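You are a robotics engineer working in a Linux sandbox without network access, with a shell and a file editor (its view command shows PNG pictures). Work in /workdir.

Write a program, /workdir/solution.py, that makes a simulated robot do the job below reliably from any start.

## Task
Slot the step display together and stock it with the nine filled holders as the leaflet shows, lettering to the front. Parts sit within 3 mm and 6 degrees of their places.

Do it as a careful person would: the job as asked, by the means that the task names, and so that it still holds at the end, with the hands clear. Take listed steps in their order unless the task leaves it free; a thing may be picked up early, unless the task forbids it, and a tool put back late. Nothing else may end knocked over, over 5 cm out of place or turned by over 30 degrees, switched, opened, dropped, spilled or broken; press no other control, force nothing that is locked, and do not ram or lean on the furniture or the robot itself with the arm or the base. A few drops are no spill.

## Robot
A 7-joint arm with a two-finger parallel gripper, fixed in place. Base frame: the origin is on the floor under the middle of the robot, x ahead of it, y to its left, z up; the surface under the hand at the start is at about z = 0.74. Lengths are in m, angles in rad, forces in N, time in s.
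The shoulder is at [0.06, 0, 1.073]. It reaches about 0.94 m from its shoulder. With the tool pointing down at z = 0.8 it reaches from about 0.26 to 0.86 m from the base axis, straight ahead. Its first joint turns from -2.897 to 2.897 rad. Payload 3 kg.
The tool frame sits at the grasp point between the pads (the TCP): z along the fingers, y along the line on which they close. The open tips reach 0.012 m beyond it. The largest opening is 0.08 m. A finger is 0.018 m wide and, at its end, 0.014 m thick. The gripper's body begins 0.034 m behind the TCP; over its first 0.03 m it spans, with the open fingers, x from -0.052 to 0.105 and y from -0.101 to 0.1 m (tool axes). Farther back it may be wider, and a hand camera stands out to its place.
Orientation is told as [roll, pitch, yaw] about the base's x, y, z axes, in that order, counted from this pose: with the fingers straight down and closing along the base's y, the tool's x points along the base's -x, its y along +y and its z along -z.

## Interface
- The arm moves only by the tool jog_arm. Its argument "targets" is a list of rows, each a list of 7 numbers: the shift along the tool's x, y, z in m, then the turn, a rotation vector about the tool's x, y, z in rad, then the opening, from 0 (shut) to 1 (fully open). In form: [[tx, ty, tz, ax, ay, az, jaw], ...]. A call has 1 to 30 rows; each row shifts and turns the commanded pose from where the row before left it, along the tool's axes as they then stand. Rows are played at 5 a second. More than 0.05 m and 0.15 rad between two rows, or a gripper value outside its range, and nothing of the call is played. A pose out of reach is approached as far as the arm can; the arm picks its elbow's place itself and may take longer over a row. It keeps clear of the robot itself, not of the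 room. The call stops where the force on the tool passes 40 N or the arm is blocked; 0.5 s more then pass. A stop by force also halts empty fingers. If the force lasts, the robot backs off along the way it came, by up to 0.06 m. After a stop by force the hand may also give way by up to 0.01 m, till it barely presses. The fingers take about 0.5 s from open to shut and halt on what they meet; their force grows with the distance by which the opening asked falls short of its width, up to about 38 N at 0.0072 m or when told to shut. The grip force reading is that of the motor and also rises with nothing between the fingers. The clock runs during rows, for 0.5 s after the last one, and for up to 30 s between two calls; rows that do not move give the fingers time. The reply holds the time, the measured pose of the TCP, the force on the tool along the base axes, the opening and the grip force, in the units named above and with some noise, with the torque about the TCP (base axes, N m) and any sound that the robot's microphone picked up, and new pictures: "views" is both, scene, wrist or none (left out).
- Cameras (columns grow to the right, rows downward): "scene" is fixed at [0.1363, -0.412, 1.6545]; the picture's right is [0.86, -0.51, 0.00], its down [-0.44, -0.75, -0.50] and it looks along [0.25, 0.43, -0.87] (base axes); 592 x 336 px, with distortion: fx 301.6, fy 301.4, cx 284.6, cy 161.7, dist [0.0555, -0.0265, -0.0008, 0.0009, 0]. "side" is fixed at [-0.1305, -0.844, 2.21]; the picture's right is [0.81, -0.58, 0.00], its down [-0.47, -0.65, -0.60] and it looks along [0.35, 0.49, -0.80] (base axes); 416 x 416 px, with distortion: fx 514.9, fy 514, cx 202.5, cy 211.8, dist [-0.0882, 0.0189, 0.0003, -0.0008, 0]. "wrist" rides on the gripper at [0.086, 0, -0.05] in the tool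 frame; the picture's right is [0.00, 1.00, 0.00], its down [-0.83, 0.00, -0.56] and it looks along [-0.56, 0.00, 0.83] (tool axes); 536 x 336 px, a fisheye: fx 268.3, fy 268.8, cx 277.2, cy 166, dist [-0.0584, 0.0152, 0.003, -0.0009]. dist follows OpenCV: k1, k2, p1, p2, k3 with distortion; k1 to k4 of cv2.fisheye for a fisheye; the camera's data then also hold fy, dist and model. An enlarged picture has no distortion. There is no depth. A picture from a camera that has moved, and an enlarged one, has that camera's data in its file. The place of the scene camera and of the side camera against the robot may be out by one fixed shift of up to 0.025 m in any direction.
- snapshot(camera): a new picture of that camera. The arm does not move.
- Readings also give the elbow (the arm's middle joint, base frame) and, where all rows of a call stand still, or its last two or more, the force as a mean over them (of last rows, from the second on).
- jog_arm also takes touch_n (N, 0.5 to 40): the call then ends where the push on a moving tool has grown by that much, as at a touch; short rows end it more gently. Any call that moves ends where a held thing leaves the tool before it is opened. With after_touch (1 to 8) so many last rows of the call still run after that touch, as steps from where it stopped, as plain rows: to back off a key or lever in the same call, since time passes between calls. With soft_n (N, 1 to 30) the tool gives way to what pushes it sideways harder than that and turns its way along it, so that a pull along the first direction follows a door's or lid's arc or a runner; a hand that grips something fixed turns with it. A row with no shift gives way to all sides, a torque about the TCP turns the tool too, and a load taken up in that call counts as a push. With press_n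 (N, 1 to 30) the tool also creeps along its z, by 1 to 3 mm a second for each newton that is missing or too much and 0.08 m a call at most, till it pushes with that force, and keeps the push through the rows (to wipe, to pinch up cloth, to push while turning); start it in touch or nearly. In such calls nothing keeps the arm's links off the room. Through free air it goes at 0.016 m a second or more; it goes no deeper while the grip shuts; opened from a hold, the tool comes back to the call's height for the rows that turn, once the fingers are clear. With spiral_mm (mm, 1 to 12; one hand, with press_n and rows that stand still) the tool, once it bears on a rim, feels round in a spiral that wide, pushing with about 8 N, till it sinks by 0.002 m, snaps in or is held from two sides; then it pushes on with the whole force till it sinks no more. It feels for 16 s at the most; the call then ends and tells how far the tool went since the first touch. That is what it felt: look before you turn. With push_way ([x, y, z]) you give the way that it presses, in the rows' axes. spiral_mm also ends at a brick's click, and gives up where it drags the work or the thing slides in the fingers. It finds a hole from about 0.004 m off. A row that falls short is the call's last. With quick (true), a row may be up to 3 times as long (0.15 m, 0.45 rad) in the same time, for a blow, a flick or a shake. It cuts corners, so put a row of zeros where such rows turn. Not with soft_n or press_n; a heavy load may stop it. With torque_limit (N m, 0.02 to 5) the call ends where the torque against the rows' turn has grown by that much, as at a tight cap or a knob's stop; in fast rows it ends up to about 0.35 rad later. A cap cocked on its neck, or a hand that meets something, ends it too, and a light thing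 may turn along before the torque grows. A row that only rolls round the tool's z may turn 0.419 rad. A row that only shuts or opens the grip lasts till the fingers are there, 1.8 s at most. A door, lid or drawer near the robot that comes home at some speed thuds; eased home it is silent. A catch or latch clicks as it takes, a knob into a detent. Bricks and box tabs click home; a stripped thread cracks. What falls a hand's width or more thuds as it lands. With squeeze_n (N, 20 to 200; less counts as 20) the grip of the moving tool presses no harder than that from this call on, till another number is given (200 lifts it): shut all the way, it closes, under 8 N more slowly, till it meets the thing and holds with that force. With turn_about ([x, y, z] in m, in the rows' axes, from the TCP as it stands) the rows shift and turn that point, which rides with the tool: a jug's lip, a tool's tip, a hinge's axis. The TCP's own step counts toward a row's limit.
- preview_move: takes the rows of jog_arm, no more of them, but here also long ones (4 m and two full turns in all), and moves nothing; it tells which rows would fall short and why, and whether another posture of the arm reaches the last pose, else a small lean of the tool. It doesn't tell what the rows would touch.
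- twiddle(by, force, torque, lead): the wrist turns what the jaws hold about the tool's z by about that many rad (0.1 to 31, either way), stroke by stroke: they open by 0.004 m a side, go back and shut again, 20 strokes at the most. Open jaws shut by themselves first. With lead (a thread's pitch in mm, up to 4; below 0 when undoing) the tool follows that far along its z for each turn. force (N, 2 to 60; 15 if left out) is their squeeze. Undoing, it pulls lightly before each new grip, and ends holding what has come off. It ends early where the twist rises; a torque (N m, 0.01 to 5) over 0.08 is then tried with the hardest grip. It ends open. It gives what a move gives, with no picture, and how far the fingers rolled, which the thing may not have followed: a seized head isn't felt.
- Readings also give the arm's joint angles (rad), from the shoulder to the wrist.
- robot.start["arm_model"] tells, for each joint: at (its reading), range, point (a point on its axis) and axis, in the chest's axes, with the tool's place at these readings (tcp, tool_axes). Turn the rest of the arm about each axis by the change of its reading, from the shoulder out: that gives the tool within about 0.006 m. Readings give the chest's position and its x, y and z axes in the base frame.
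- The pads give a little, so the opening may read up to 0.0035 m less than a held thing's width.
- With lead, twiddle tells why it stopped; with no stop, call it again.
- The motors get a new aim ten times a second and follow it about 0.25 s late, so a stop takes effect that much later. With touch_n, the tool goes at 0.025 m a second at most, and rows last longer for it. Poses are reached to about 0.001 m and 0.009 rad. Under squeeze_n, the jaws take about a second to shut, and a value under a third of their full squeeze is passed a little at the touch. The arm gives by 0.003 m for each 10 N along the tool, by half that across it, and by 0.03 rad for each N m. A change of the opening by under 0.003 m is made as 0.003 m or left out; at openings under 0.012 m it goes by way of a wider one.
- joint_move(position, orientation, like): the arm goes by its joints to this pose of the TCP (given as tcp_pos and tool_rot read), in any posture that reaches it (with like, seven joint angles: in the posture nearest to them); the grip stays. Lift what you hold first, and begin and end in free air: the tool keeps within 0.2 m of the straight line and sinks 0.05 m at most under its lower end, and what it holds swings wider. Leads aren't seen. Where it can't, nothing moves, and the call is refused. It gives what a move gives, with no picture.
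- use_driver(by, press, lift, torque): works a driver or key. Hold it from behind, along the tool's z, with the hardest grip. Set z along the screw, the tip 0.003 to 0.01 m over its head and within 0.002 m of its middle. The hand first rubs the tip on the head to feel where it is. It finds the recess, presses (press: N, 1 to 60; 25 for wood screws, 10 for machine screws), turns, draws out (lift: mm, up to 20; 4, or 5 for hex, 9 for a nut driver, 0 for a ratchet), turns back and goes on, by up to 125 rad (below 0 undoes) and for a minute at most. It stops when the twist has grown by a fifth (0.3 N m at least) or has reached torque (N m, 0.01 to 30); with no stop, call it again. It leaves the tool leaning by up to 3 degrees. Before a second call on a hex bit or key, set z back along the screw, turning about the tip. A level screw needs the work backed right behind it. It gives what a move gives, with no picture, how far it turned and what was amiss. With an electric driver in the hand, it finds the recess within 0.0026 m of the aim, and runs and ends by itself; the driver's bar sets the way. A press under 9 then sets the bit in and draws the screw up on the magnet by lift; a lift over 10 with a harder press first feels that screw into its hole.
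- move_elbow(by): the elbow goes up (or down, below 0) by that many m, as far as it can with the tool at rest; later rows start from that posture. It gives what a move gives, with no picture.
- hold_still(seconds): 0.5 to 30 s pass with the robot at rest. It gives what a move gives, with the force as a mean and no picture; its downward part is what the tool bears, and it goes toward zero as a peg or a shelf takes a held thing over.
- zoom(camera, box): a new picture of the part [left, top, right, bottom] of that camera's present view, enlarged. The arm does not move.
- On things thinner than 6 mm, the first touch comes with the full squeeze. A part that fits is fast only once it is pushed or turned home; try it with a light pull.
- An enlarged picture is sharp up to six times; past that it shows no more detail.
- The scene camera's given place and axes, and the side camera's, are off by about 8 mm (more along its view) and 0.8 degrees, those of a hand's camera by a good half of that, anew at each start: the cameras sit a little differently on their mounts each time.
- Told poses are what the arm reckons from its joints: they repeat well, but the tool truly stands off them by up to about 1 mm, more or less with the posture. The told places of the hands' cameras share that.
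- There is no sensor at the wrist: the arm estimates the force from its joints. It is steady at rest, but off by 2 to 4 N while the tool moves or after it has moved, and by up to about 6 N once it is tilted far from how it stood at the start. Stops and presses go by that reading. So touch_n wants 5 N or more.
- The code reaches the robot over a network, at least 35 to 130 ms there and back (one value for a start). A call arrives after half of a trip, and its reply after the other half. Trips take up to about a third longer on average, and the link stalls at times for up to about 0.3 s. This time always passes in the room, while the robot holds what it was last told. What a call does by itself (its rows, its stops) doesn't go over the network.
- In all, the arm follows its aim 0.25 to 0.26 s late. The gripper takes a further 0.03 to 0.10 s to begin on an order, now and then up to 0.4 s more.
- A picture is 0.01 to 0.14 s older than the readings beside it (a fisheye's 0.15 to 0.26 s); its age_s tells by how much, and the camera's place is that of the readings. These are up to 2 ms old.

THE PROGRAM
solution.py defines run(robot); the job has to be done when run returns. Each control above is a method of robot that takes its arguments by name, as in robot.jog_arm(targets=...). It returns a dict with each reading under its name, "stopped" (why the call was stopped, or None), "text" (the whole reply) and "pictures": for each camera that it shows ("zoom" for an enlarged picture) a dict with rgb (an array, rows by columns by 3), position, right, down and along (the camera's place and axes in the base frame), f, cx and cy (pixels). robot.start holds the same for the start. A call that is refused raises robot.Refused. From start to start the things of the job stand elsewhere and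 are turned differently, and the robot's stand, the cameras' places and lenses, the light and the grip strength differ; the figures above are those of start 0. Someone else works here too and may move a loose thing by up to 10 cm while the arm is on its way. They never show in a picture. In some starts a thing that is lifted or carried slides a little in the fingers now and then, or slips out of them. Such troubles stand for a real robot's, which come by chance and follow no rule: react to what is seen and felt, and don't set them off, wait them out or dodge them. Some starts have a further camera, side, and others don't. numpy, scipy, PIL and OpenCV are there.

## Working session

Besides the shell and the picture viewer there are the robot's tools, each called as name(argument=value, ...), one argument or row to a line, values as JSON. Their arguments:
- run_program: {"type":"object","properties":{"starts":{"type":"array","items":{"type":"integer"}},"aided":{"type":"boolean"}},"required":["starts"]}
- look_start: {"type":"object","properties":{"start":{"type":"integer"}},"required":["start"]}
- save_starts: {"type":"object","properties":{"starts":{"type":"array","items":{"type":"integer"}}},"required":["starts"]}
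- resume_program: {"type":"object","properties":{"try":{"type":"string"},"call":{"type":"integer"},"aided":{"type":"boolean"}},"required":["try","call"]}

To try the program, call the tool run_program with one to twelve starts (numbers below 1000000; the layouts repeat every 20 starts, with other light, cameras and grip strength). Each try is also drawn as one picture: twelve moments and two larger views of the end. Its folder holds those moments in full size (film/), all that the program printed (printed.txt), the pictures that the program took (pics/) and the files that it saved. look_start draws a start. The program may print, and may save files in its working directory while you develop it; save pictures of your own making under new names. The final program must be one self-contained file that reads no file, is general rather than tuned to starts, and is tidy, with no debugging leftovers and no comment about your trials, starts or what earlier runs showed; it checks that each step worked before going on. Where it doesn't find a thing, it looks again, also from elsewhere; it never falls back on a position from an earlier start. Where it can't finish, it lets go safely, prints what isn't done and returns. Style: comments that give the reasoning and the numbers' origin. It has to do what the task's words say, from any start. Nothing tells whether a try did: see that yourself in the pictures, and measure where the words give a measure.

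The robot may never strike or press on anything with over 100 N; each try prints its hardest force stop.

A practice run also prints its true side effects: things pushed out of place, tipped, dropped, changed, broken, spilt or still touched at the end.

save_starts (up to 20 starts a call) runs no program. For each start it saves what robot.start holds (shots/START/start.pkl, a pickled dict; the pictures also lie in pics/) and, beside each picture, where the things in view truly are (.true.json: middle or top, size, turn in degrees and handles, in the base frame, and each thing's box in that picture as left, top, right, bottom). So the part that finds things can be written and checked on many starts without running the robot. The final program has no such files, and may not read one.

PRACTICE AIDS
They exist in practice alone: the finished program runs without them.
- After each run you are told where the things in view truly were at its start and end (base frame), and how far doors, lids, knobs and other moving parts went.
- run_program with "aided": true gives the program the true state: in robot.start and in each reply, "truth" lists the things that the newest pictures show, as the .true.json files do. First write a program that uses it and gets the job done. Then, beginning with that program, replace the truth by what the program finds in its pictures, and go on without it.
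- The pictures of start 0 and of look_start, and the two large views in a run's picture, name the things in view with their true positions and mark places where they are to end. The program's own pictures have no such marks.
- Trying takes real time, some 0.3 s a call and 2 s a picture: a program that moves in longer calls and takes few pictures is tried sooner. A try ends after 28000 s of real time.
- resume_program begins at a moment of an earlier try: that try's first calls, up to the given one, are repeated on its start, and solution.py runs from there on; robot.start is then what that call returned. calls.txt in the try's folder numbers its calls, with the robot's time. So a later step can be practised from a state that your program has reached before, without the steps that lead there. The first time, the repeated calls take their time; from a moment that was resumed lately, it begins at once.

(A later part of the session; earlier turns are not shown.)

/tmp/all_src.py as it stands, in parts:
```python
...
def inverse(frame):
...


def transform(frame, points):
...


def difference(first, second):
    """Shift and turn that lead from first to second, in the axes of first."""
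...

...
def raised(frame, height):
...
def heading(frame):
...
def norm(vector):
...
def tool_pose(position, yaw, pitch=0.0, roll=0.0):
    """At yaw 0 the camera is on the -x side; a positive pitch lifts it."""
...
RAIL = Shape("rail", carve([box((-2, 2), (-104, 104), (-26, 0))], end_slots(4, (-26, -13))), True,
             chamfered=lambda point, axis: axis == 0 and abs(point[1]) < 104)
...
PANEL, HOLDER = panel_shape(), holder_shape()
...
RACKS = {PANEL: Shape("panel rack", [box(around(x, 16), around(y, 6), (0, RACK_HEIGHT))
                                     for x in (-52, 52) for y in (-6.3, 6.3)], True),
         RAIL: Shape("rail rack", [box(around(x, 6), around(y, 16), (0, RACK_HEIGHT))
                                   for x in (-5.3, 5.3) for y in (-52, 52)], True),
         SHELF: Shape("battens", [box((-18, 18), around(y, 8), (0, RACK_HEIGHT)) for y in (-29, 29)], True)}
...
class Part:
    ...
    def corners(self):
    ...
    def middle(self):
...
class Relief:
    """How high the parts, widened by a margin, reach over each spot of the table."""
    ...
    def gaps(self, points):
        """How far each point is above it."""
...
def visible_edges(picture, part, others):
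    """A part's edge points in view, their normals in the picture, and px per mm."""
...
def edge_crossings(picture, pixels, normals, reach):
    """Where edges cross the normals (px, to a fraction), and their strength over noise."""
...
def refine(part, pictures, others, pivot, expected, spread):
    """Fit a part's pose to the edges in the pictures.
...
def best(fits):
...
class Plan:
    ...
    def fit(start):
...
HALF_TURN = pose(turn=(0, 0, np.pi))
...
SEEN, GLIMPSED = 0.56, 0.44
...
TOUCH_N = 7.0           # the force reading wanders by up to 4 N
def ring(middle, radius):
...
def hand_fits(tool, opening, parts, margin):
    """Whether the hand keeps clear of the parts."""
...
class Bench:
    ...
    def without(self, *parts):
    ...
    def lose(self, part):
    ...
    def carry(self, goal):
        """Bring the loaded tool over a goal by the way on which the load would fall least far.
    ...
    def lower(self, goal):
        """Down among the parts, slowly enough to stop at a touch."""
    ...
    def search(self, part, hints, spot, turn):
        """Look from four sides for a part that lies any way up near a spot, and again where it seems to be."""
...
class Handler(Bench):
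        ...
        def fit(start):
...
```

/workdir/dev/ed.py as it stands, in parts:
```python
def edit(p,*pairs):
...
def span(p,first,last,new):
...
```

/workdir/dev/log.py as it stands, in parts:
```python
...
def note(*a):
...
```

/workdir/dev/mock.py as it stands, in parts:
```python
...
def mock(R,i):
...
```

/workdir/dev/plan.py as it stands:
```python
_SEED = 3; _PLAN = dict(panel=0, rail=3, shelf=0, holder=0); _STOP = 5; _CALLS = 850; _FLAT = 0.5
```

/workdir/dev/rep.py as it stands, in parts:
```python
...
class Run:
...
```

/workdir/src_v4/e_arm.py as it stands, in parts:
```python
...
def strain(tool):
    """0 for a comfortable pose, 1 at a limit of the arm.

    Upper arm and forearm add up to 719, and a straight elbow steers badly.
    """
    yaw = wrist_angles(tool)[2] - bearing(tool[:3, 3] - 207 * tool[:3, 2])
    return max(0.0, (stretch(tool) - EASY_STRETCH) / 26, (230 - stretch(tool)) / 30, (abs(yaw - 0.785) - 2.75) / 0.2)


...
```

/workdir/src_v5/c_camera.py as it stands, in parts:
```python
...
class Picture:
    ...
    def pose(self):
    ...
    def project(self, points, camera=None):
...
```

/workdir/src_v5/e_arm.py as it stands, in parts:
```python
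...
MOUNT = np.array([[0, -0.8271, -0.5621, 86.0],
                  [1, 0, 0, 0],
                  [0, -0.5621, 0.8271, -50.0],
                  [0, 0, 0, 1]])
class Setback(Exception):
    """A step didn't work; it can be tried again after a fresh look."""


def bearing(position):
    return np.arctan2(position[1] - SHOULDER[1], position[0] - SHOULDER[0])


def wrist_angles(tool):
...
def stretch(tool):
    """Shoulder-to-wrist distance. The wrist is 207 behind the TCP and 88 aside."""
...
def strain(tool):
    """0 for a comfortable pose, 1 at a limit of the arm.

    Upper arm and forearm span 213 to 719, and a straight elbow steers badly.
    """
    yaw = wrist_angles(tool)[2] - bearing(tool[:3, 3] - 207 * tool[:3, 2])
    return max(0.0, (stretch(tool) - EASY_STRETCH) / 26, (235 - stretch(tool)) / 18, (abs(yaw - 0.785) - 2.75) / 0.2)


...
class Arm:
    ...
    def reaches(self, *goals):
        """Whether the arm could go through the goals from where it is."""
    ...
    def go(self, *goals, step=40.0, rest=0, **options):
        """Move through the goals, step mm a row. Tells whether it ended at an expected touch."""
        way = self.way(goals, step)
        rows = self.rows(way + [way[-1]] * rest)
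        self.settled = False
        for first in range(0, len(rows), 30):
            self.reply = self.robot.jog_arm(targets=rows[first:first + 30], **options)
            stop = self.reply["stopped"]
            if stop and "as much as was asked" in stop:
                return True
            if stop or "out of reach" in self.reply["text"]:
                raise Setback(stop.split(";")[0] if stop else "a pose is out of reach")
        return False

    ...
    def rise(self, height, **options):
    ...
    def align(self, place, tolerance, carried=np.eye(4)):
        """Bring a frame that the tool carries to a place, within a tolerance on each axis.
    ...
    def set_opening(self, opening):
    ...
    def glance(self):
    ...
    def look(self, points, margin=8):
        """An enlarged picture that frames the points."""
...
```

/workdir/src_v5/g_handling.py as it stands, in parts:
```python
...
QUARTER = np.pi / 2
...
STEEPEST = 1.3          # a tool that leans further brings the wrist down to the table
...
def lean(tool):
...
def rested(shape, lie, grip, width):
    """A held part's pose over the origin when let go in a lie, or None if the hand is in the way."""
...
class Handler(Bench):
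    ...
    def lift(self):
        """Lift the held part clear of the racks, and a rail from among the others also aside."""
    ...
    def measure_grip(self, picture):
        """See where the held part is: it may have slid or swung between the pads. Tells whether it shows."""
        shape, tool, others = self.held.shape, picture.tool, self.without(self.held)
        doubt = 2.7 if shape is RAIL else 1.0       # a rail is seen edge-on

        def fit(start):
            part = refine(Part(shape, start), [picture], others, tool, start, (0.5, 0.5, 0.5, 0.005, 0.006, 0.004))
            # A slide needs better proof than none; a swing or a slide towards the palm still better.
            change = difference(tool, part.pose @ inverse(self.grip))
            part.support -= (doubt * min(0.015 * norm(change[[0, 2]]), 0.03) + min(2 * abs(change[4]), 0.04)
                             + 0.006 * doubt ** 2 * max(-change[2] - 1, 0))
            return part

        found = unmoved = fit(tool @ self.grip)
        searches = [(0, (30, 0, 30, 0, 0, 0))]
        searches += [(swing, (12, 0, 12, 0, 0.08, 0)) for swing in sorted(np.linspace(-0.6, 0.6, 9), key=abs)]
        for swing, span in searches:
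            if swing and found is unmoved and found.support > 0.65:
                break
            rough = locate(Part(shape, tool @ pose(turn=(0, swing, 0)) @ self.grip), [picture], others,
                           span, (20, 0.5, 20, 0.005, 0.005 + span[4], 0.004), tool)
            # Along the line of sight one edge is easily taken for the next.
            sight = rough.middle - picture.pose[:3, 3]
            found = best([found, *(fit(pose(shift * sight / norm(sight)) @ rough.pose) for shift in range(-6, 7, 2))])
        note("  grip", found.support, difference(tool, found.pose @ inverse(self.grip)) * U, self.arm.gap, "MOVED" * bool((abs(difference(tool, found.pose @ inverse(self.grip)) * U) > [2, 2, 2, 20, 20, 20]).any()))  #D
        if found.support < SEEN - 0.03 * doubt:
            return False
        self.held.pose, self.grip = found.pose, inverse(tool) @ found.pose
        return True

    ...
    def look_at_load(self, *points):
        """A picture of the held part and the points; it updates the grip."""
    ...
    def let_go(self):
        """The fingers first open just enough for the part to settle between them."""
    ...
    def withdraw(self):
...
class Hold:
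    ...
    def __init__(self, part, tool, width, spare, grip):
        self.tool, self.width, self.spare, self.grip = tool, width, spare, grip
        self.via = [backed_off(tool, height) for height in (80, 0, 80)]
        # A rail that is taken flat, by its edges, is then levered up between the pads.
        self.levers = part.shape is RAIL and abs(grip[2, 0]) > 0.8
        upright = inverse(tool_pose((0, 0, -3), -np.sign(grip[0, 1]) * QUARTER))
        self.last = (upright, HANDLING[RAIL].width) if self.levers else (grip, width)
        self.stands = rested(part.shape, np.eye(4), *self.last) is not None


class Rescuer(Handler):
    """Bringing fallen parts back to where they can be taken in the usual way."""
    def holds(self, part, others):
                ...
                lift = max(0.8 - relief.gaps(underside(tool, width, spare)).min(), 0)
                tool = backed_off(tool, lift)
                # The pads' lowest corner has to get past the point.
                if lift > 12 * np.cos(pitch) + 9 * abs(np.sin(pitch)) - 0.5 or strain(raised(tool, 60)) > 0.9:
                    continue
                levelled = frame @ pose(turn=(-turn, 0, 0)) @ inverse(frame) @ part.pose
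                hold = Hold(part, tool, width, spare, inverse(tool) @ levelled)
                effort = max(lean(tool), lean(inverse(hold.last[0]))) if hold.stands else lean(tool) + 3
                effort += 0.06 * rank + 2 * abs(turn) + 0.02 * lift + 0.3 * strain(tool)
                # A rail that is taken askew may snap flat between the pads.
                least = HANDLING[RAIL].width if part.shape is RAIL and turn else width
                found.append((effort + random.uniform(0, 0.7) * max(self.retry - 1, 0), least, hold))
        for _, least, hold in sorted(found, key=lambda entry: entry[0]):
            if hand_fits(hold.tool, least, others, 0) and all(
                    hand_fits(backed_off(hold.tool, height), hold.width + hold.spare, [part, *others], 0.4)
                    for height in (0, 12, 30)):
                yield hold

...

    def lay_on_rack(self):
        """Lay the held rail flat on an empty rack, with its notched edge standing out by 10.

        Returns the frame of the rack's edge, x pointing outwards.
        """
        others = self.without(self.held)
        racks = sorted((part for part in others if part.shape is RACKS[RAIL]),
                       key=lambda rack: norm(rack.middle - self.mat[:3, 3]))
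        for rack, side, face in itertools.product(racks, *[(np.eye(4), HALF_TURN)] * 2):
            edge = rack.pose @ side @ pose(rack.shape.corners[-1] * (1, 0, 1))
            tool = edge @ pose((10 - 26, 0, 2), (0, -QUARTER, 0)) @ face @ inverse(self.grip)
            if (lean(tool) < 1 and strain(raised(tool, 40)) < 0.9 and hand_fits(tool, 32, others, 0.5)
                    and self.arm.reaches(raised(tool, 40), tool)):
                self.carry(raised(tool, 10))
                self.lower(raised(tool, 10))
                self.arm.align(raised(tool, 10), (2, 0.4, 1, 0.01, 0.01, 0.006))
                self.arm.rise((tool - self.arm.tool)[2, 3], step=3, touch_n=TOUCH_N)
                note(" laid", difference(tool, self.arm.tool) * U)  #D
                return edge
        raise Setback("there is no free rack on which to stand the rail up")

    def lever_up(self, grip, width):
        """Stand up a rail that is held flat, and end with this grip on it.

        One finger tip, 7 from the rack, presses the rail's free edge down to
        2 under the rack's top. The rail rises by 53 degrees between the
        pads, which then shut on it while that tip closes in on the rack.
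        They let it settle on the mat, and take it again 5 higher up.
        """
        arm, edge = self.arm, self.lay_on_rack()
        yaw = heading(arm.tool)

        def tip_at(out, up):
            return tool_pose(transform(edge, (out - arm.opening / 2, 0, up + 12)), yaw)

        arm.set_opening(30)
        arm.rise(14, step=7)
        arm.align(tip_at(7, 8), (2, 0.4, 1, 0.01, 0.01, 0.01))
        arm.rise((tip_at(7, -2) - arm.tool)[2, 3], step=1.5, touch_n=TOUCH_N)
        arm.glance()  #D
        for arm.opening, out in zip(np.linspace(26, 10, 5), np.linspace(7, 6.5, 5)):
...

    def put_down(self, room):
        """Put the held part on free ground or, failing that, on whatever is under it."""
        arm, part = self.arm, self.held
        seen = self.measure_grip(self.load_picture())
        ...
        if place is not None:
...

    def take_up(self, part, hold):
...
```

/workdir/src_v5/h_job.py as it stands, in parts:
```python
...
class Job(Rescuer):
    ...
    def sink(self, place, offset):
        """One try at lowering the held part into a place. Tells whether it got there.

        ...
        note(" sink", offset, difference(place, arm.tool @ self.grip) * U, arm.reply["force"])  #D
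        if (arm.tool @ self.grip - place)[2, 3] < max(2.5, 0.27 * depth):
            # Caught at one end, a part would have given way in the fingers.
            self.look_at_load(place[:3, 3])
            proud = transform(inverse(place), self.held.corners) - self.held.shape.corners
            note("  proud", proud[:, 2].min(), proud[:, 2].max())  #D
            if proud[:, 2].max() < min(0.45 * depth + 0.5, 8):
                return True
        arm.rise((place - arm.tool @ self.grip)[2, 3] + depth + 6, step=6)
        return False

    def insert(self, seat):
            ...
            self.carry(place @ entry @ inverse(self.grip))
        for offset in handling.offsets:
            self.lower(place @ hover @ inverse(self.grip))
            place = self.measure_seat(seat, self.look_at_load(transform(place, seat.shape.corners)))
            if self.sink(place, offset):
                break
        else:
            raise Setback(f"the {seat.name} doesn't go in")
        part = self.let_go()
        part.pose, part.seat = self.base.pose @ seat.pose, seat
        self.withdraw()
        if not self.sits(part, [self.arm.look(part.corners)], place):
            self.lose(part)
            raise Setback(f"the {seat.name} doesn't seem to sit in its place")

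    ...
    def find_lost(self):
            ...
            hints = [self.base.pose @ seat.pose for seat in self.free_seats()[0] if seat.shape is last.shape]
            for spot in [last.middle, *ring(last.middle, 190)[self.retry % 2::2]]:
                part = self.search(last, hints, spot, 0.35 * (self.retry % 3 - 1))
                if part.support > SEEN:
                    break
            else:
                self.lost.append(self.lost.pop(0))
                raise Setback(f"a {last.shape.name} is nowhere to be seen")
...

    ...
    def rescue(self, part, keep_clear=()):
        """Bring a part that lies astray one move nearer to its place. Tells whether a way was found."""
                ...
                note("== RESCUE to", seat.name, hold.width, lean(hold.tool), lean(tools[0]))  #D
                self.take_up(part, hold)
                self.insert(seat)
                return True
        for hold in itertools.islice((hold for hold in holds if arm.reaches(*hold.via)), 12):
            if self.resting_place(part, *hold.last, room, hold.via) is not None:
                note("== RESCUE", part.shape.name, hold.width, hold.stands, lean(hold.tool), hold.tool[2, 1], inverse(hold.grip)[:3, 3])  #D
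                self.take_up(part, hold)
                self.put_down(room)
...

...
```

View /workdir/dev/o.png

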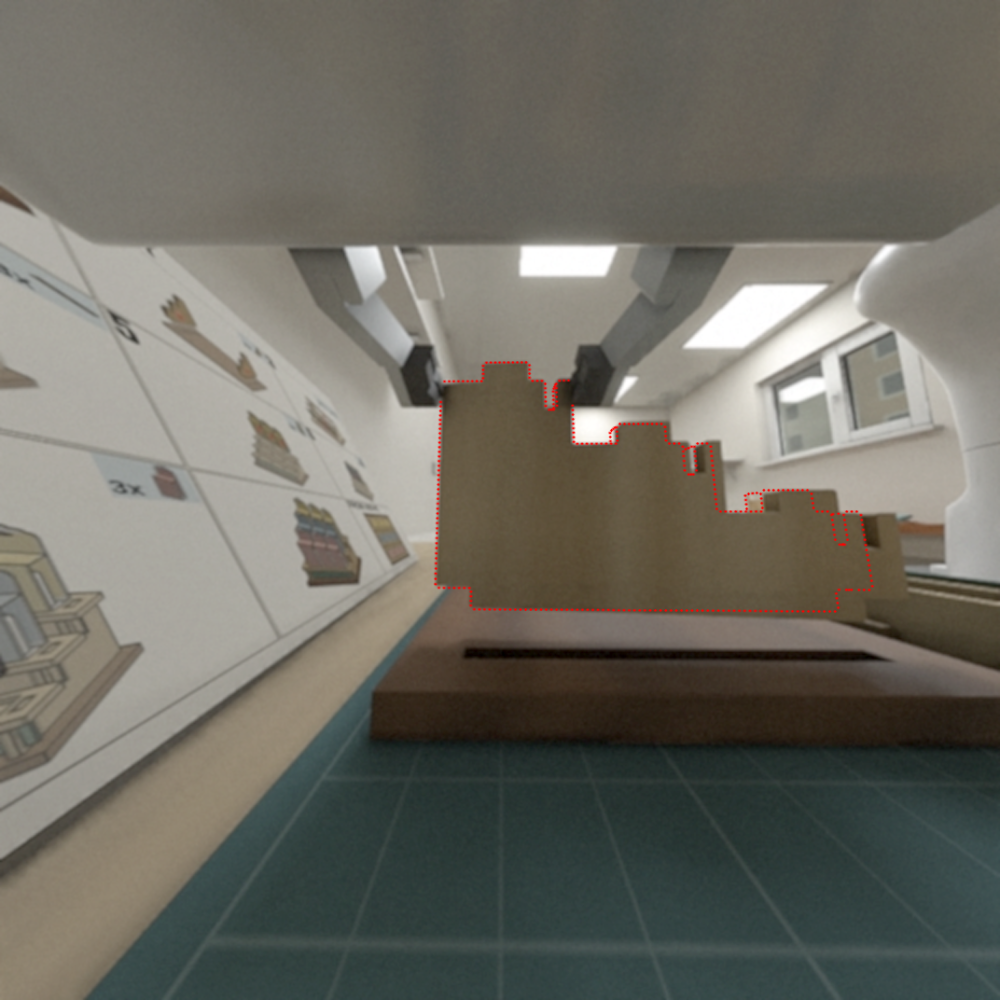

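```bash
cd /workdir && sed -n '1,150p' src/d_vision.py
```

```text
# ------------------------------------------------------------------ vision


def hidden(eye, points, frame, boxes):
    """Which points one of the boxes, given in that frame, hides from the eye."""
    back = inverse(frame)
    eye = transform(back, eye)
    rays = transform(back, points) - eye
    rays = np.where(abs(rays) < 1e-9, 1e-9, rays)[:, None]
    first, second = (boxes[:, 0] + 0.01 - eye) / rays, (boxes[:, 1] - 0.01 - eye) / rays
    enter, leave = np.minimum(first, second).max(axis=2), np.maximum(first, second).min(axis=2)
    return ((enter < leave) & (enter < 1) & (leave > 0)).any(axis=1)


def visible(picture, points, part, others):
    """Which points of a part show. What hides them is taken a little larger."""
    seen = picture.contains(picture.project(points))
    solids = [(other.pose, other.shape.boxes + [[-0.6], [0.6]]) for other in others if other is not part]
    for frame, boxes in [(part.pose, part.shape.boxes), (picture.tool, hand_boxes(picture.gap)), *solids]:
        seen[seen] = ~hidden(picture.pose[:3, 3], points[seen], frame, boxes)
    return seen


def visible_edges(picture, part, others):
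    """A part's edge points in view, their normals in the picture, and px per mm."""
    points = transform(part.pose, part.shape.points)
    # An edge seen only along a grazed face blurs into the one before it.
    to_eye = transform(inverse(part.pose), picture.pose[:3, 3]) - part.shape.points
    grazed = (to_eye * part.shape.outward).max(axis=1) < 0.07 * norm(to_eye) ** 2 / picture.focal[0]
    seen = visible(picture, points, part, others) & ~(grazed & part.shape.outward.any(axis=1))
    ahead = transform(part.pose, part.shape.points + 0.5 * part.shape.tangents)
    points, along = points[seen], picture.project(ahead[seen]) - picture.project(points[seen])
    scale = picture.focal[0] / transform(inverse(picture.pose), points)[:, 2]
    side_on = norm(along) > 0.12 * scale
    normals = along[:, ::-1] * (-1, 1) / np.maximum(norm(along), 1e-9)[:, None]
    return points[side_on], normals[side_on], scale[side_on]


def slopes(image):
    return [cv2.Sobel(image, cv2.CV_32F, *order, scale=1 / 8) for order in ((1, 0), (0, 1))]


def edge_field(picture, cell):
    """Edge directions as doubled angles, of length 1 where clear, cell px to a cell."""
    image = cv2.GaussianBlur(picture.rgb.astype(np.float32), None, max(0.35 * cell, 0.8))
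    dx, dy = slopes(np.log(image + 25))
    strength = (dx ** 2 + dy ** 2).sum(axis=2, keepdims=True)
    field = np.dstack([(dx ** 2 - dy ** 2).sum(axis=2), 2 * (dx * dy).sum(axis=2)])
    field /= strength + 12 * np.median(strength) + 1e-7
    return cv2.GaussianBlur(field, None, 0.4 * cell)


def likely_poses(part, pictures, others, pivot, span, count=3):
    """The best poses on a grid of shifts and turns (up to span) about the pivot."""
    radius = norm(part.corners - pivot[:3, 3]).max() * 0.7
    reach = np.array(span) * ([1] * 3 + [radius] * 3)
    # About 5000 poses, but no finer than the refinement's own reach.
    step = max((np.prod(2 * reach[reach > 0]) / 5000) ** (1 / (reach > 0).sum()), 0.8)
    axes = [np.linspace(-end, end, 2 * int(np.ceil(mm / step)) + 1) for end, mm in zip(span, reach)]
    grid = np.stack(np.meshgrid(*axes, indexing="ij"), axis=-1)
    steps = grid.reshape(-1, 6)
    turns = Rotation.from_rotvec(steps[:, 3:]).as_matrix().transpose(0, 2, 1)
    score = np.zeros(len(steps))
    for picture in pictures:
        points, normals, scale = visible_edges(picture, part, others)
        if len(points) < 8:
            continue
        thin = len(points) // 200 + 1
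        moved = transform(inverse(pivot), points[::thin]) @ turns + steps[:, None, :3]
        pixels = picture.project(moved, inverse(pivot) @ picture.pose).astype(np.float32)
        field = cv2.remap(edge_field(picture, step * np.median(scale)), pixels, None, cv2.INTER_LINEAR)
        nx, ny = normals[::thin].T
        score += thin * (field[..., 0] @ (nx ** 2 - ny ** 2) + field[..., 1] @ (2 * nx * ny))
    table = score.reshape(grid.shape[:-1]).squeeze()
    peaks = np.flatnonzero((table == maximum_filter(table, 3)) & (table > 0))
    return [nudged(pivot, steps[index]) @ inverse(pivot) @ part.pose
            for index in peaks[np.argsort(-score[peaks])[:count]]]


def edge_crossings(picture, pixels, normals, reach):
    """Where edges cross the normals (px, to a fraction), and their strength over noise."""
    offsets = np.arange(-np.ceil(reach) - 3, np.ceil(reach) + 3.1, 0.5)
    line = pixels[:, None] + offsets[:, None] * normals[:, None]
    along = normals[:, None, ::-1] * (-1, 1)
    profile = np.mean([picture.colours(line + shift * along) for shift in (-2, -1, 0, 1, 2)], axis=0)
    # In gamma-coded levels, blur makes bright things look wider than they are.
    slope = 2 * norm(gaussian_filter1d(profile ** 1.5, 1.5, axis=1, order=1))
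    gain = 1.5 * np.sqrt(gaussian_filter1d(profile.mean(axis=2), 1.5, axis=1)[:, 1:-1] + 1)
    before, here, after = slope[:, :-2], slope[:, 1:-1], slope[:, 2:]
    peak = (here > before) & (here >= after)
    fraction = 0.25 * (before - after) / np.minimum(before - 2 * here + after, -1e-6)
    return offsets[1:-1] + fraction * peak, peak * here / gain / picture.edge_noise


def refine(part, pictures, others, pivot, expected, spread):
    """Fit a part's pose to the edges in the pictures.

    spread tells how far it may well be from the expected pose, along and
    about the pivot's axes. Each model point is drawn to the edges near it,
    within a window that narrows; support is the share that ends on one.
    """
    probes = [pose(shift) for shift in 0.05 * np.eye(3)]
    probes += [pose(turn=turn) for turn in 0.0005 * np.eye(3)]
    sizes = np.repeat([0.05, 0.0005], 3)
    prior = np.diag(1 / np.square(spread))
    for windows in ((1.0, 0.7, 0.5, 0.4), (0.4, 0.3, 0.2, 0.2, 0.2)):
        so_far = difference(pivot, part.pose @ inverse(expected) @ pivot)
        views = []
        for picture in pictures:
            points, normals, scale = visible_edges(picture, part, others)
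            if len(points) < 4:
                continue
            pixels = picture.project(points)
            moves = [picture.project(transform(pivot @ probe @ inverse(pivot), points)) - pixels
                     for probe in probes]
            jacobian = (np.array(moves) * normals).sum(axis=2).T / sizes
            reach = min(3 * windows[0] * scale.max(), 40)
            views.append((jacobian, scale, *edge_crossings(picture, pixels, normals, reach)))
        step, part.support = np.zeros(6), 0.0
        if not views:
            return part
        for window in windows:
            matrix, vector, shares = prior.copy(), -prior @ so_far, []
            for jacobian, scale, offsets, strength in views:
                width = np.hypot(window * scale, 0.55)
                near = np.exp(-0.5 * ((offsets - (jacobian @ step)[:, None]) / width[:, None]) ** 2)
                pull = near * strength ** 2 + 1e-12
                target = (pull * offsets).sum(axis=1) / pull.sum(axis=1)
                shares.append((near * strength ** 4 / (1 + strength ** 4)).max(axis=1))
                # Neighbouring points share their errors, so each counts for little.
                weight = shares[-1] / (2 * width) ** 2
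                matrix += jacobian.T * weight @ jacobian
                vector += jacobian.T * weight @ target
            step = np.linalg.solve(matrix, vector)
        part.pose = nudged(pivot, step) @ inverse(pivot) @ part.pose
        shares = np.concatenate(shares)
        part.support = shares.sum() / (len(shares) + 10)
    return part


def best(fits):
    return max(fits, key=lambda fit: fit.support)


def locate(part, pictures, others, span, spread, pivot=None):
    """A copy of the part where the pictures show it, near where it is thought to be."""
    pivot = pose(part.middle, (0, 0, heading(part.pose))) if pivot is None else pivot
    others = [other for other in others if other is not part]
    fits = [refine(Part(part.shape, start), pictures, others, pivot, part.pose, spread)
            for start in [part.pose, *likely_poses(part, pictures, others, pivot, span)]]
```

```bash
cd /workdir && grep -n -B2 -A8 "def edge_noise" src/c_camera.py; cat > dev/t4.py <<'E'
from mock import *
R=Run('030_start80')
for i in (49,50,51,52,70,114,115):
    pic=R.pic(i); fs=[k for k,f in enumerate(R.F) if f['pics']==[i]]; f=R.F[fs[0]]
    part=Part(PANEL,f['pose']); others=R.fit(fs[0])[2]
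    pts,nm,sc=visible_edges(pic,part,others)
    off,st=edge_crossings(pic,pic.project(pts),nm,3)
    k=st.argmax(axis=1); o=off[np.arange(len(k)),k]; s=st.max(axis=1)
    print(i,pic.rgb.shape,pic.focal,round(pic.edge_noise,2),len(pts),np.median(sc),round(f['support'],2),np.percentile(s,(20,50,80)),np.percentile(abs(o[s>1]),(20,50,80)))
    if i==50:
        r=refine(Part(PANEL,f['pose']),[pic],others,pic.tool,f['pose'],(3,3,3,.03,.03,.03)); print(r.support,difference(pic.tool,r.pose@inverse(f['pose'])@pic.tool))
E
dev/py t4.py
```

```text
23-
24-    @property
25:    def edge_noise(self):
26-        """The slope (levels per px) that grain alone rarely reaches."""
27-        green = self.rgb[::4, :, 1].astype(float)
28-        return 1.0 + 0.9 * np.minimum(abs(green[:, 2:] - green[:, :-2]), 6).mean()
29-
30-    def project(self, points, camera=None):
31-        local = transform(inverse(self.pose if camera is None else camera), points)
32-        flat = local[..., :2] / np.maximum(local[..., 2:], 1.0)
33-        if self.model == "fisheye":
49 (536, 536, 3) [326.9 326.9] 2.62 355 2.5375211572569962 0.91 [ 9.53 12.49 15.8 ] [0.04 0.1  0.27]
50 (536, 536, 3) [125. 125.] 2.7 340 1.3332395669705226 0.43 [ 6.01 11.08 21.09] [0.27 0.69 2.96]
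0.4423519091835075 [-0.37  0.23  0.42  0.01  0.    0.01]
51 (536, 536, 3) [125. 125.] 2.7 340 1.3331582076555648 0.42 [ 6.02 11.1  21.24] [0.28 0.75 3.04]
52 (536, 536, 3) [125. 125.] 2.83 340 1.332993228412127 0.42 [ 3.33  8.35 11.58] [0.21 1.03 4.26]
70 (536, 536, 3) [125. 125.] 2.7 339 1.3369255908050113 0.42 [ 6.11 12.17 21.58] [0.26 0.7  2.88]
114 (536, 536, 3) [125. 125.] 2.75 339 1.265504883978164 0.83 [ 7.21 12.99 19.6 ] [0.05 0.13 0.56]
115 (536, 536, 3) [125. 125.] 2.72 339 1.2662334727934625 0.83 [ 7.06 12.89 18.8 ] [0.05 0.14 0.51]
```

```bash
cd /workdir && python3 - <<'E'
import sys; sys.path.insert(0,'dev')
from ed import *
edit('e_arm.py',
 ('Upper arm and forearm span 213 to 719, and','Upper arm and forearm span 200 to 719, and'),
 ('(235 - stretch(tool)) / 18','(230 - stretch(tool)) / 30'),
 ('''fresh look."""

''','''fresh look."""


class Slip(Setback):
    """The robot has felt a part leave its fingers."""

'''),
 ('''            if stop or "out of reach" in self.reply["text"]:
                raise Setback(stop.split(";")[0] if stop else "a pose is out of reach")
''','''            if stop:
                raise (Slip if "left the tool" in stop else Setback)(stop.split(";")[0])
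            if "out of reach" in self.reply["text"]:
                raise Setback("a pose is out of reach")
'''))
edit('g_handling.py',
 ('''        searches = [(0, (30, 0, 30, 0, 0, 0))]
''','''        searches = [(0, (30, 0, 30, 0, 0, 0))]
        # A panel that is held by its edges may also sit askew.
        searches += [(0, (3, 0, 3, 0.15, 0, 0.15))] * (shape is PANEL and self.width > 10)
'''),
 ('span, (20, 0.5, 20, 0.005, 0.005 + span[4], 0.004), tool)','span, (20, 0.5, 20, *np.add(span[3:], (0.005, 0.005, 0.004))), tool)'),
 ('''                effort += 0.06 * rank + 2 * abs(turn) + 0.02 * lift + 0.3 * strain(tool)
''','''                effort += 0.06 * rank + 2 * abs(turn) + 0.02 * lift + 0.3 * strain(tool) + 0.4 * hold.blind
'''),
 ('''        self.stands = rested(part.shape, np.eye(4), *self.last) is not None
''','''        self.stands = rested(part.shape, np.eye(4), *self.last) is not None
        # A rail's place along its length shows by its near end, unless that is behind the camera.
        self.blind = part.shape is RAIL and not self.levers and transform(grip, RAIL.corners)[:, 0].max() > MOUNT[0, 3]
'''))
span('g_handling.py','    def lay_on_rack(self):','    def put_down','''    def lay_on_rack(self):
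        """Lay the held rail flat on an empty rack, with its notched edge standing out by 10.

        If it can, it lies 25 off the middle, as for the usual grasp.
        Returns the frame of the rack's edge, x pointing outwards.
        """
        arm, others = self.arm, self.without(self.held)
        relief = Relief(others, self.floor, 6)
        racks = sorted((part for part in others if part.shape is RACKS[RAIL]),
                       key=lambda rack: norm(rack.middle - self.mat[:3, 3]))
        for along, rack, side, face in itertools.product((-25, 0, 25), racks, *[(np.eye(4), HALF_TURN)] * 2):
            edge = rack.pose @ side @ pose(rack.shape.corners[-1] * (1, 0, 1))
            place = edge @ pose((10 - 26, 0, 2), (0, -QUARTER, 0)) @ face @ pose((0, along * np.sign(self.grip[0, 1]), 0))
            tool = place @ inverse(self.grip)
            if (lean(tool) < 1 and strain(raised(tool, 40)) < 0.9 and hand_fits(tool, 32, others, 0.5)
                    and relief.gaps(transform(place, RAIL.outline)).min() > -1.5 and arm.reaches(raised(tool, 40), tool)):
                self.carry(raised(tool, 10))
                self.lower(raised(tool, 10))
                arm.align(raised(tool, 10), (2, 0.4, 1, 0.01, 0.01, 0.006))
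                arm.rise((tool - arm.tool)[2, 3], step=3, touch_n=TOUCH_N)
                note(" laid", along, transform(inverse(self.base.pose), tool[:3, 3]), difference(tool, arm.tool) * U)  #D
                return edge
        raise Setback("there is no free rack on which to stand the rail up")

    def lever_up(self, grip, width):
        """Stand up a rail that is held flat, and end with this grip on it, moved along to the rack's middle.

        One finger tip, 7 from the rack, presses the rail's free edge down to
        2 under the rack's top. The rail rises by 53 degrees between the
        pads, which then shut on it while that tip closes in on the rack.
        They let it settle on the mat, and take it again 5 higher up.
        """
        arm, edge = self.arm, self.lay_on_rack()
        yaw, along = heading(arm.tool), difference(arm.tool @ self.grip, edge)[1]

        def tip_at(out, up):
            return tool_pose(transform(edge, (out - arm.opening / 2, 0, up + 12)), yaw)

        arm.set_opening(30)
        arm.rise(14, step=7)
        arm.align(tip_at(7, 8), (2, 0.4, 1, 0.01, 0.01, 0.01))
        arm.rise((tip_at(7, -2) - arm.tool)[2, 3], step=1.5, touch_n=TOUCH_N)
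        arm.glance()  #D
        for arm.opening, out in [*zip(np.linspace(26, 10, 5), np.linspace(7, 6.5, 5)), (0, 2.5)]:
            with contextlib.suppress(Slip):     # it is meant to slip round
                arm.go(tip_at(out, -2), rest=3 * (arm.opening == 0))
        arm.set_opening(width + 3)
        arm.rise(5, step=5)
        arm.set_opening(0)
        self.grip, self.width = grip @ pose((0, -along, 0)), width
        arm.glance()  #D
        note(" levered", arm.gap, arm.reply["force"])  #D
        self.lift()
        self.look_at_load()

''')
edit('h_job.py',
 ('''        if (arm.tool @ self.grip - place)[2, 3] < max(2.5, 0.27 * depth):
            # Caught at one end, a part would have given way in the fingers.
            self.look_at_load(place[:3, 3])
            proud = transform(inverse(place), self.held.corners) - self.held.shape.corners
            note("  proud", proud[:, 2].min(), proud[:, 2].max())  #D
            if proud[:, 2].max() < min(0.45 * depth + 0.5, 8):
                return True
        arm.rise((place - arm.tool @ self.grip)[2, 3] + depth + 6, step=6)
        return False
''','''        if (arm.tool @ self.grip - place)[2, 3] > max(2.5, 0.27 * depth):
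            return False
        # Caught at one end, a part would have given way in the fingers.
        self.look_at_load(place[:3, 3])
        proud = transform(inverse(place), self.held.corners) - self.held.shape.corners
        note("  proud", proud[:, 2].min(), proud[:, 2].max())  #D
        return proud[:, 2].max() < min(0.45 * depth + 0.5, 8)
'''),
 ('''        for offset in handling.offsets:
''','''        for attempt, offset in enumerate(handling.offsets):
'''),
 ('''            if self.sink(place, offset):
                break
''','''            if self.sink(place, offset):
                break
            height = (self.arm.tool @ self.grip - place)[2, 3]
            if seat.shape is RAIL and attempt > 2 and height < 16:
                # Its notches miss the panels. It stands in theirs, 13 deep, to be seen and taken anew.
                self.lose(self.let_go())
                self.withdraw()
                raise Setback(f"the {seat.name} only goes in half way")
            self.arm.rise(handling.depth + 6 - height, step=6)
'''),
 ('''                self.take_up(part, hold)
                self.insert(seat)
                return True
''','''                self.take_up(part, hold)
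                if lean(inverse(self.grip)) < STEEPEST:
                    self.insert(seat)
                else:       # it has snapped flat between the pads, the wrong way up
                    self.put_down(room)
                return True
'''))
E
dev/mk.sh dev/log.py; cat > dev/t4.py <<'E'
from mock import *
R=Run('030_start80')
for i in (50,114):
    pic=R.pic(i); j=mock(R,i); del j.measure_grip
    f=[f for f in R.F if f['pics']==[i]][0]
    j.held=[p for p in j.loose if p.shape is PANEL][0]; j.grip=g=inverse(pic.tool)@f['start']; j.width=56
    t=time.time(); print(j.measure_grip(pic), difference(np.eye(4),j.grip@inverse(g))*U, time.time()-t)
E
dev/py t4.py
```

```text
  grip 0.83 [ 0.14  0.67  0.36 61.61 -4.29 40.68] 20 MOVED
True [ 0.14  0.67  0.36 61.61 -4.29 40.68] 4.745810508728027
  grip 0.81 [0.71 0.53 0.79 2.98 0.43 0.78] 20 
True [0.71 0.53 0.79 2.98 0.43 0.78] 4.621358871459961
```

```bash
cd /workdir && grep -h "SEARCH rail" runs/030_start63/log.txt | cut -c1-110; echo; python3 - <<'E'
import re,glob
rows=[]
for f in glob.glob('/workdir/runs/0[23][0-9]_start*/log.txt'):
    if int(f.split('/')[-2][:3])<25: continue
    L=open(f).read().split('\n')
    for a,b in zip(L,L[1:]):
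        if 'SEARCH rail' in a and 'TRUE' in b:
            m=re.search(r'SEARCH rail (\w+) ([-\d.]+)',a)
            d=[(sum(float(v)**2 for v in x.split())**.5,n) for n,x in re.findall(r'\[([a-z ]+\w*) \[([-\d. ]+)\]',b)]
            dd,n=min(d) if d else (999,'')
            rows.append((float(m[2]),dd<6,m[1],n,f.split('/')[-2]))
import collections
print('true',sorted(r[0] for r in rows if r[1])[:25],len([r for r in rows if r[1]]))
print('false',sorted([(r[0],r[2],r[4]) for r in rows if not r[1]])[-14:])
print(collections.Counter((r[2],r[3][:5]) for r in rows if r[1]))
E
```

```text
c154 p38 f140  SEARCH rail green 0.84 [-105.40 49.82 -9.93] [1.00 -0.00 0.04] [488.46 82.60 746.71]
c166 p42 f160  SEARCH rail green 0.74 [-105.02 50.27 -10.13] [1.00 -0.00 -0.02] [488.84 83.05 746.51]
c251 p59 f230  SEARCH rail green 0.42 [-37.52 173.34 -7.93] [-0.90 -0.01 -0.43] [556.44 206.07 748.71]
c263 p63 f259  SEARCH rail green 0.66 [3.93 105.87 -13.76] [-1.00 -0.00 -0.03] [597.84 138.56 742.87]
c277 p67 f281  SEARCH rail plain 0.19 [37.27 -2.25 77.00] [-0.01 -0.01 1.00] [631.09 30.42 833.64]
c289 p71 f310  SEARCH rail plain 0.52 [-86.93 271.82 -2.35] [-0.20 -0.00 0.98] [507.10 304.59 754.28]
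c301 p75 f339  SEARCH rail green 0.61 [-97.62 269.72 -12.40] [-0.86 -0.01 0.52] [496.41 302.49 744.24]
c453 p112 f447  SEARCH rail plain 0.86 [-135.73 51.21 8.18] [0.01 0.00 1.00] [458.13 84.01 764.82]
c465 p116 f467  SEARCH rail plain 0.86 [-135.63 51.54 8.06] [0.01 -0.00 1.00] [458.23 84.35 764.70]

true [0.6, 0.65, 0.65, 0.65, 0.66, 0.66, 0.67, 0.68, 0.68, 0.69, 0.69, 0.7, 0.7, 0.7, 0.71, 0.72, 0.72, 0.73, 0.73, 0.73, 0.73, 0.73, 0.73, 0.73, 0.73] 101
false [(0.19, 'plain', '030_start63'), (0.26, 'plain', '025_start40'), (0.35, 'plain', '025_start40'), (0.36, 'green', '025_start40'), (0.41, 'plain', '030_start64'), (0.42, 'green', '030_start63'), (0.61, 'green', '030_start63'), (0.72, 'green', '025_start40'), (0.72, 'plain', '026_start48')]
Counter({('green', 'name '): 60, ('plain', 'notch'): 41})
```

```bash
cd /workdir && python3 - <<'E'
import sys; sys.path.insert(0,'dev')
from ed import *
edit('h_job.py',
 ('''            for spot in [last.middle, *ring(last.middle, 190)[self.retry % 2::2]]:
                part = self.search(last, hints, spot, 0.35 * (self.retry % 3 - 1))
                if part.support > SEEN:
                    break
            else:
''','''            finds = []
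            for spot in [last.middle, *ring(last.middle, 190)[self.retry % 2::2]]:
                finds.append(self.search(last, hints, spot, 0.35 * (self.retry % 3 - 1)))
                # Any two long edges look much like a rail.
                if finds[-1].support > SEEN + 0.08 * (last.shape is RAIL):
                    break
            part = best(finds)
            if part.support < SEEN:
'''))
E
dev/mk.sh dev/log.py dev/exp3.py dev/plan.py; cat dev/fake.py | head -30; cat > dev/t4.py <<'E'
from mock import *
for run,i in (('030_start66',76),('030_start72',132),('030_start70',47),('030_start70',66),('030_start71',66)):
    R=Run(run); j=mock(R,i); j.lower=lambda g:None; j.look_at_load=lambda *a:None
    part=[p for p in j.loose if p.shape is RAIL and p.tilt>0.5][0]; j.face_lettering_forward=lambda p:None
    t=time.time(); print(run,j.rescue(part),inverse(j.grip)[:3,3],transform(j.grip,RAIL.corners)[:,0].max(),time.time()-t)
E
dev/py t4.py
```

```text
# crude offline check for name errors
import subprocess,sys,ast,builtins
src=open('/workdir/solution.py').read(); t=ast.parse(src)
names={n.id for n in ast.walk(t) if isinstance(n,ast.Name) and isinstance(n.ctx,ast.Load)}
defs={n.id for n in ast.walk(t) if isinstance(n,ast.Name) and not isinstance(n.ctx,ast.Load)}|{n.name for n in ast.walk(t) if isinstance(n,(ast.FunctionDef,ast.ClassDef,ast.ExceptHandler))}|{n.arg for n in ast.walk(t) if isinstance(n,ast.arg)}|{(a.asname or a.name) for n in ast.walk(t) if isinstance(n,(ast.Import,ast.ImportFrom)) for a in n.names}
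print('undefined',names-defs-set(dir(builtins)))
attrs={n.attr for n in ast.walk(t) if isinstance(n,ast.Attribute)}
print('unused',{d for d in defs-names-attrs if d and not d.startswith('_')})
== RESCUE to middle rail 26 0.01 0.0
Traceback (most recent call last):
  File "/workdir/dev/t4.py", line 5, in <module>
    t=time.time(); print(run,j.rescue(part),inverse(j.grip)[:3,3],transform(j.grip,RAIL.corners)[:,0].max(),time.time()-t)
                             ~~~~~~~~^^^^^^
  File "/tmp/all_src.py", line 1941, in rescue
    self.take_up(part, hold)
    ~~~~~~~~~~~~^^^^^^^^^^^^
  File "/tmp/all_src.py", line 1715, in take_up
    self.lever_up(*hold.last)
    ~~~~~~~~~~~~~^^^^^^^^^^^^
  File "/tmp/all_src.py", line 1659, in lever_up
    arm, edge = self.arm, self.lay_on_rack()
                          ~~~~~~~~~~~~~~~~^^
  File "/tmp/all_src.py", line 1649, in lay_on_rack
    raise Setback("there is no free rack on which to stand the rail up")
data.Setback: there is no free rack on which to stand the rail up
```

```bash
cd /workdir && sed -i 's/itertools.product((-25, 0, 25), racks/itertools.product((-25, 0, 40, -40), racks/' src/g_handling.py && dev/mk.sh dev/log.py dev/exp3.py dev/plan.py; sed -i 's/    t=time.time(); print(\(.*\))$/    t=time.time()\n    try: print(\1)\n    except Setback as e: print(run,e)/' dev/t4.py; dev/py t4.py; python3 dev/fake.py
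```

```text
== RESCUE to middle rail 26 0.01 0.0
  carry 31 111.05
 laid 40 [-207.39  -31.98   -2.07] [ 10.23   0.06 -38.7    0.    -0.    -0.  ]
 levered 26 0
030_start66 True [-0.   40.07 -3.  ] 144.0735093787535 7.815502166748047
== RESCUE to front rail 26 0.3 0.0
  carry 20 74.11
 laid -25 [-124.65  120.02    5.09] [  7.27   0.01 -23.22  -0.    -0.     0.  ]
 levered 26 0
030_start72 True [ 0.   24.94 -3.  ] 79.06390242598346 2.710484504699707
== RESCUE to front rail 26 0.15 0.0
  carry 30 64.5
 laid -25 [-207.48  -97.04   10.37] [ -3.56   0.05 -23.78  -0.     0.    -0.  ]
 levered 26 0
030_start70 True [ -0.   -25.01  -3.  ] 78.98530427717532 5.728797912597656
== RESCUE to front rail 26 0.01 0.0
  carry 48 47.83
 laid -25 [-207.47  -24.98    8.71] [ -0.04   0.02 -10.    -0.    -0.    -0.  ]
 levered 26 0
030_start70 True [ -0.   -25.01  -3.  ] 78.99388820529774 9.900705337524414
== RESCUE to front rail 26 0.15 0.0
  carry 11 64.84
 laid -25 [-207.4    70.11   10.57] [-1.54  0.03 -9.88  0.   -0.    0.  ]
 levered 26 0
030_start71 True [ 0.   25.01 -3.  ] 78.989946852652 0.7863922119140625
undefined set()
unused set()
```

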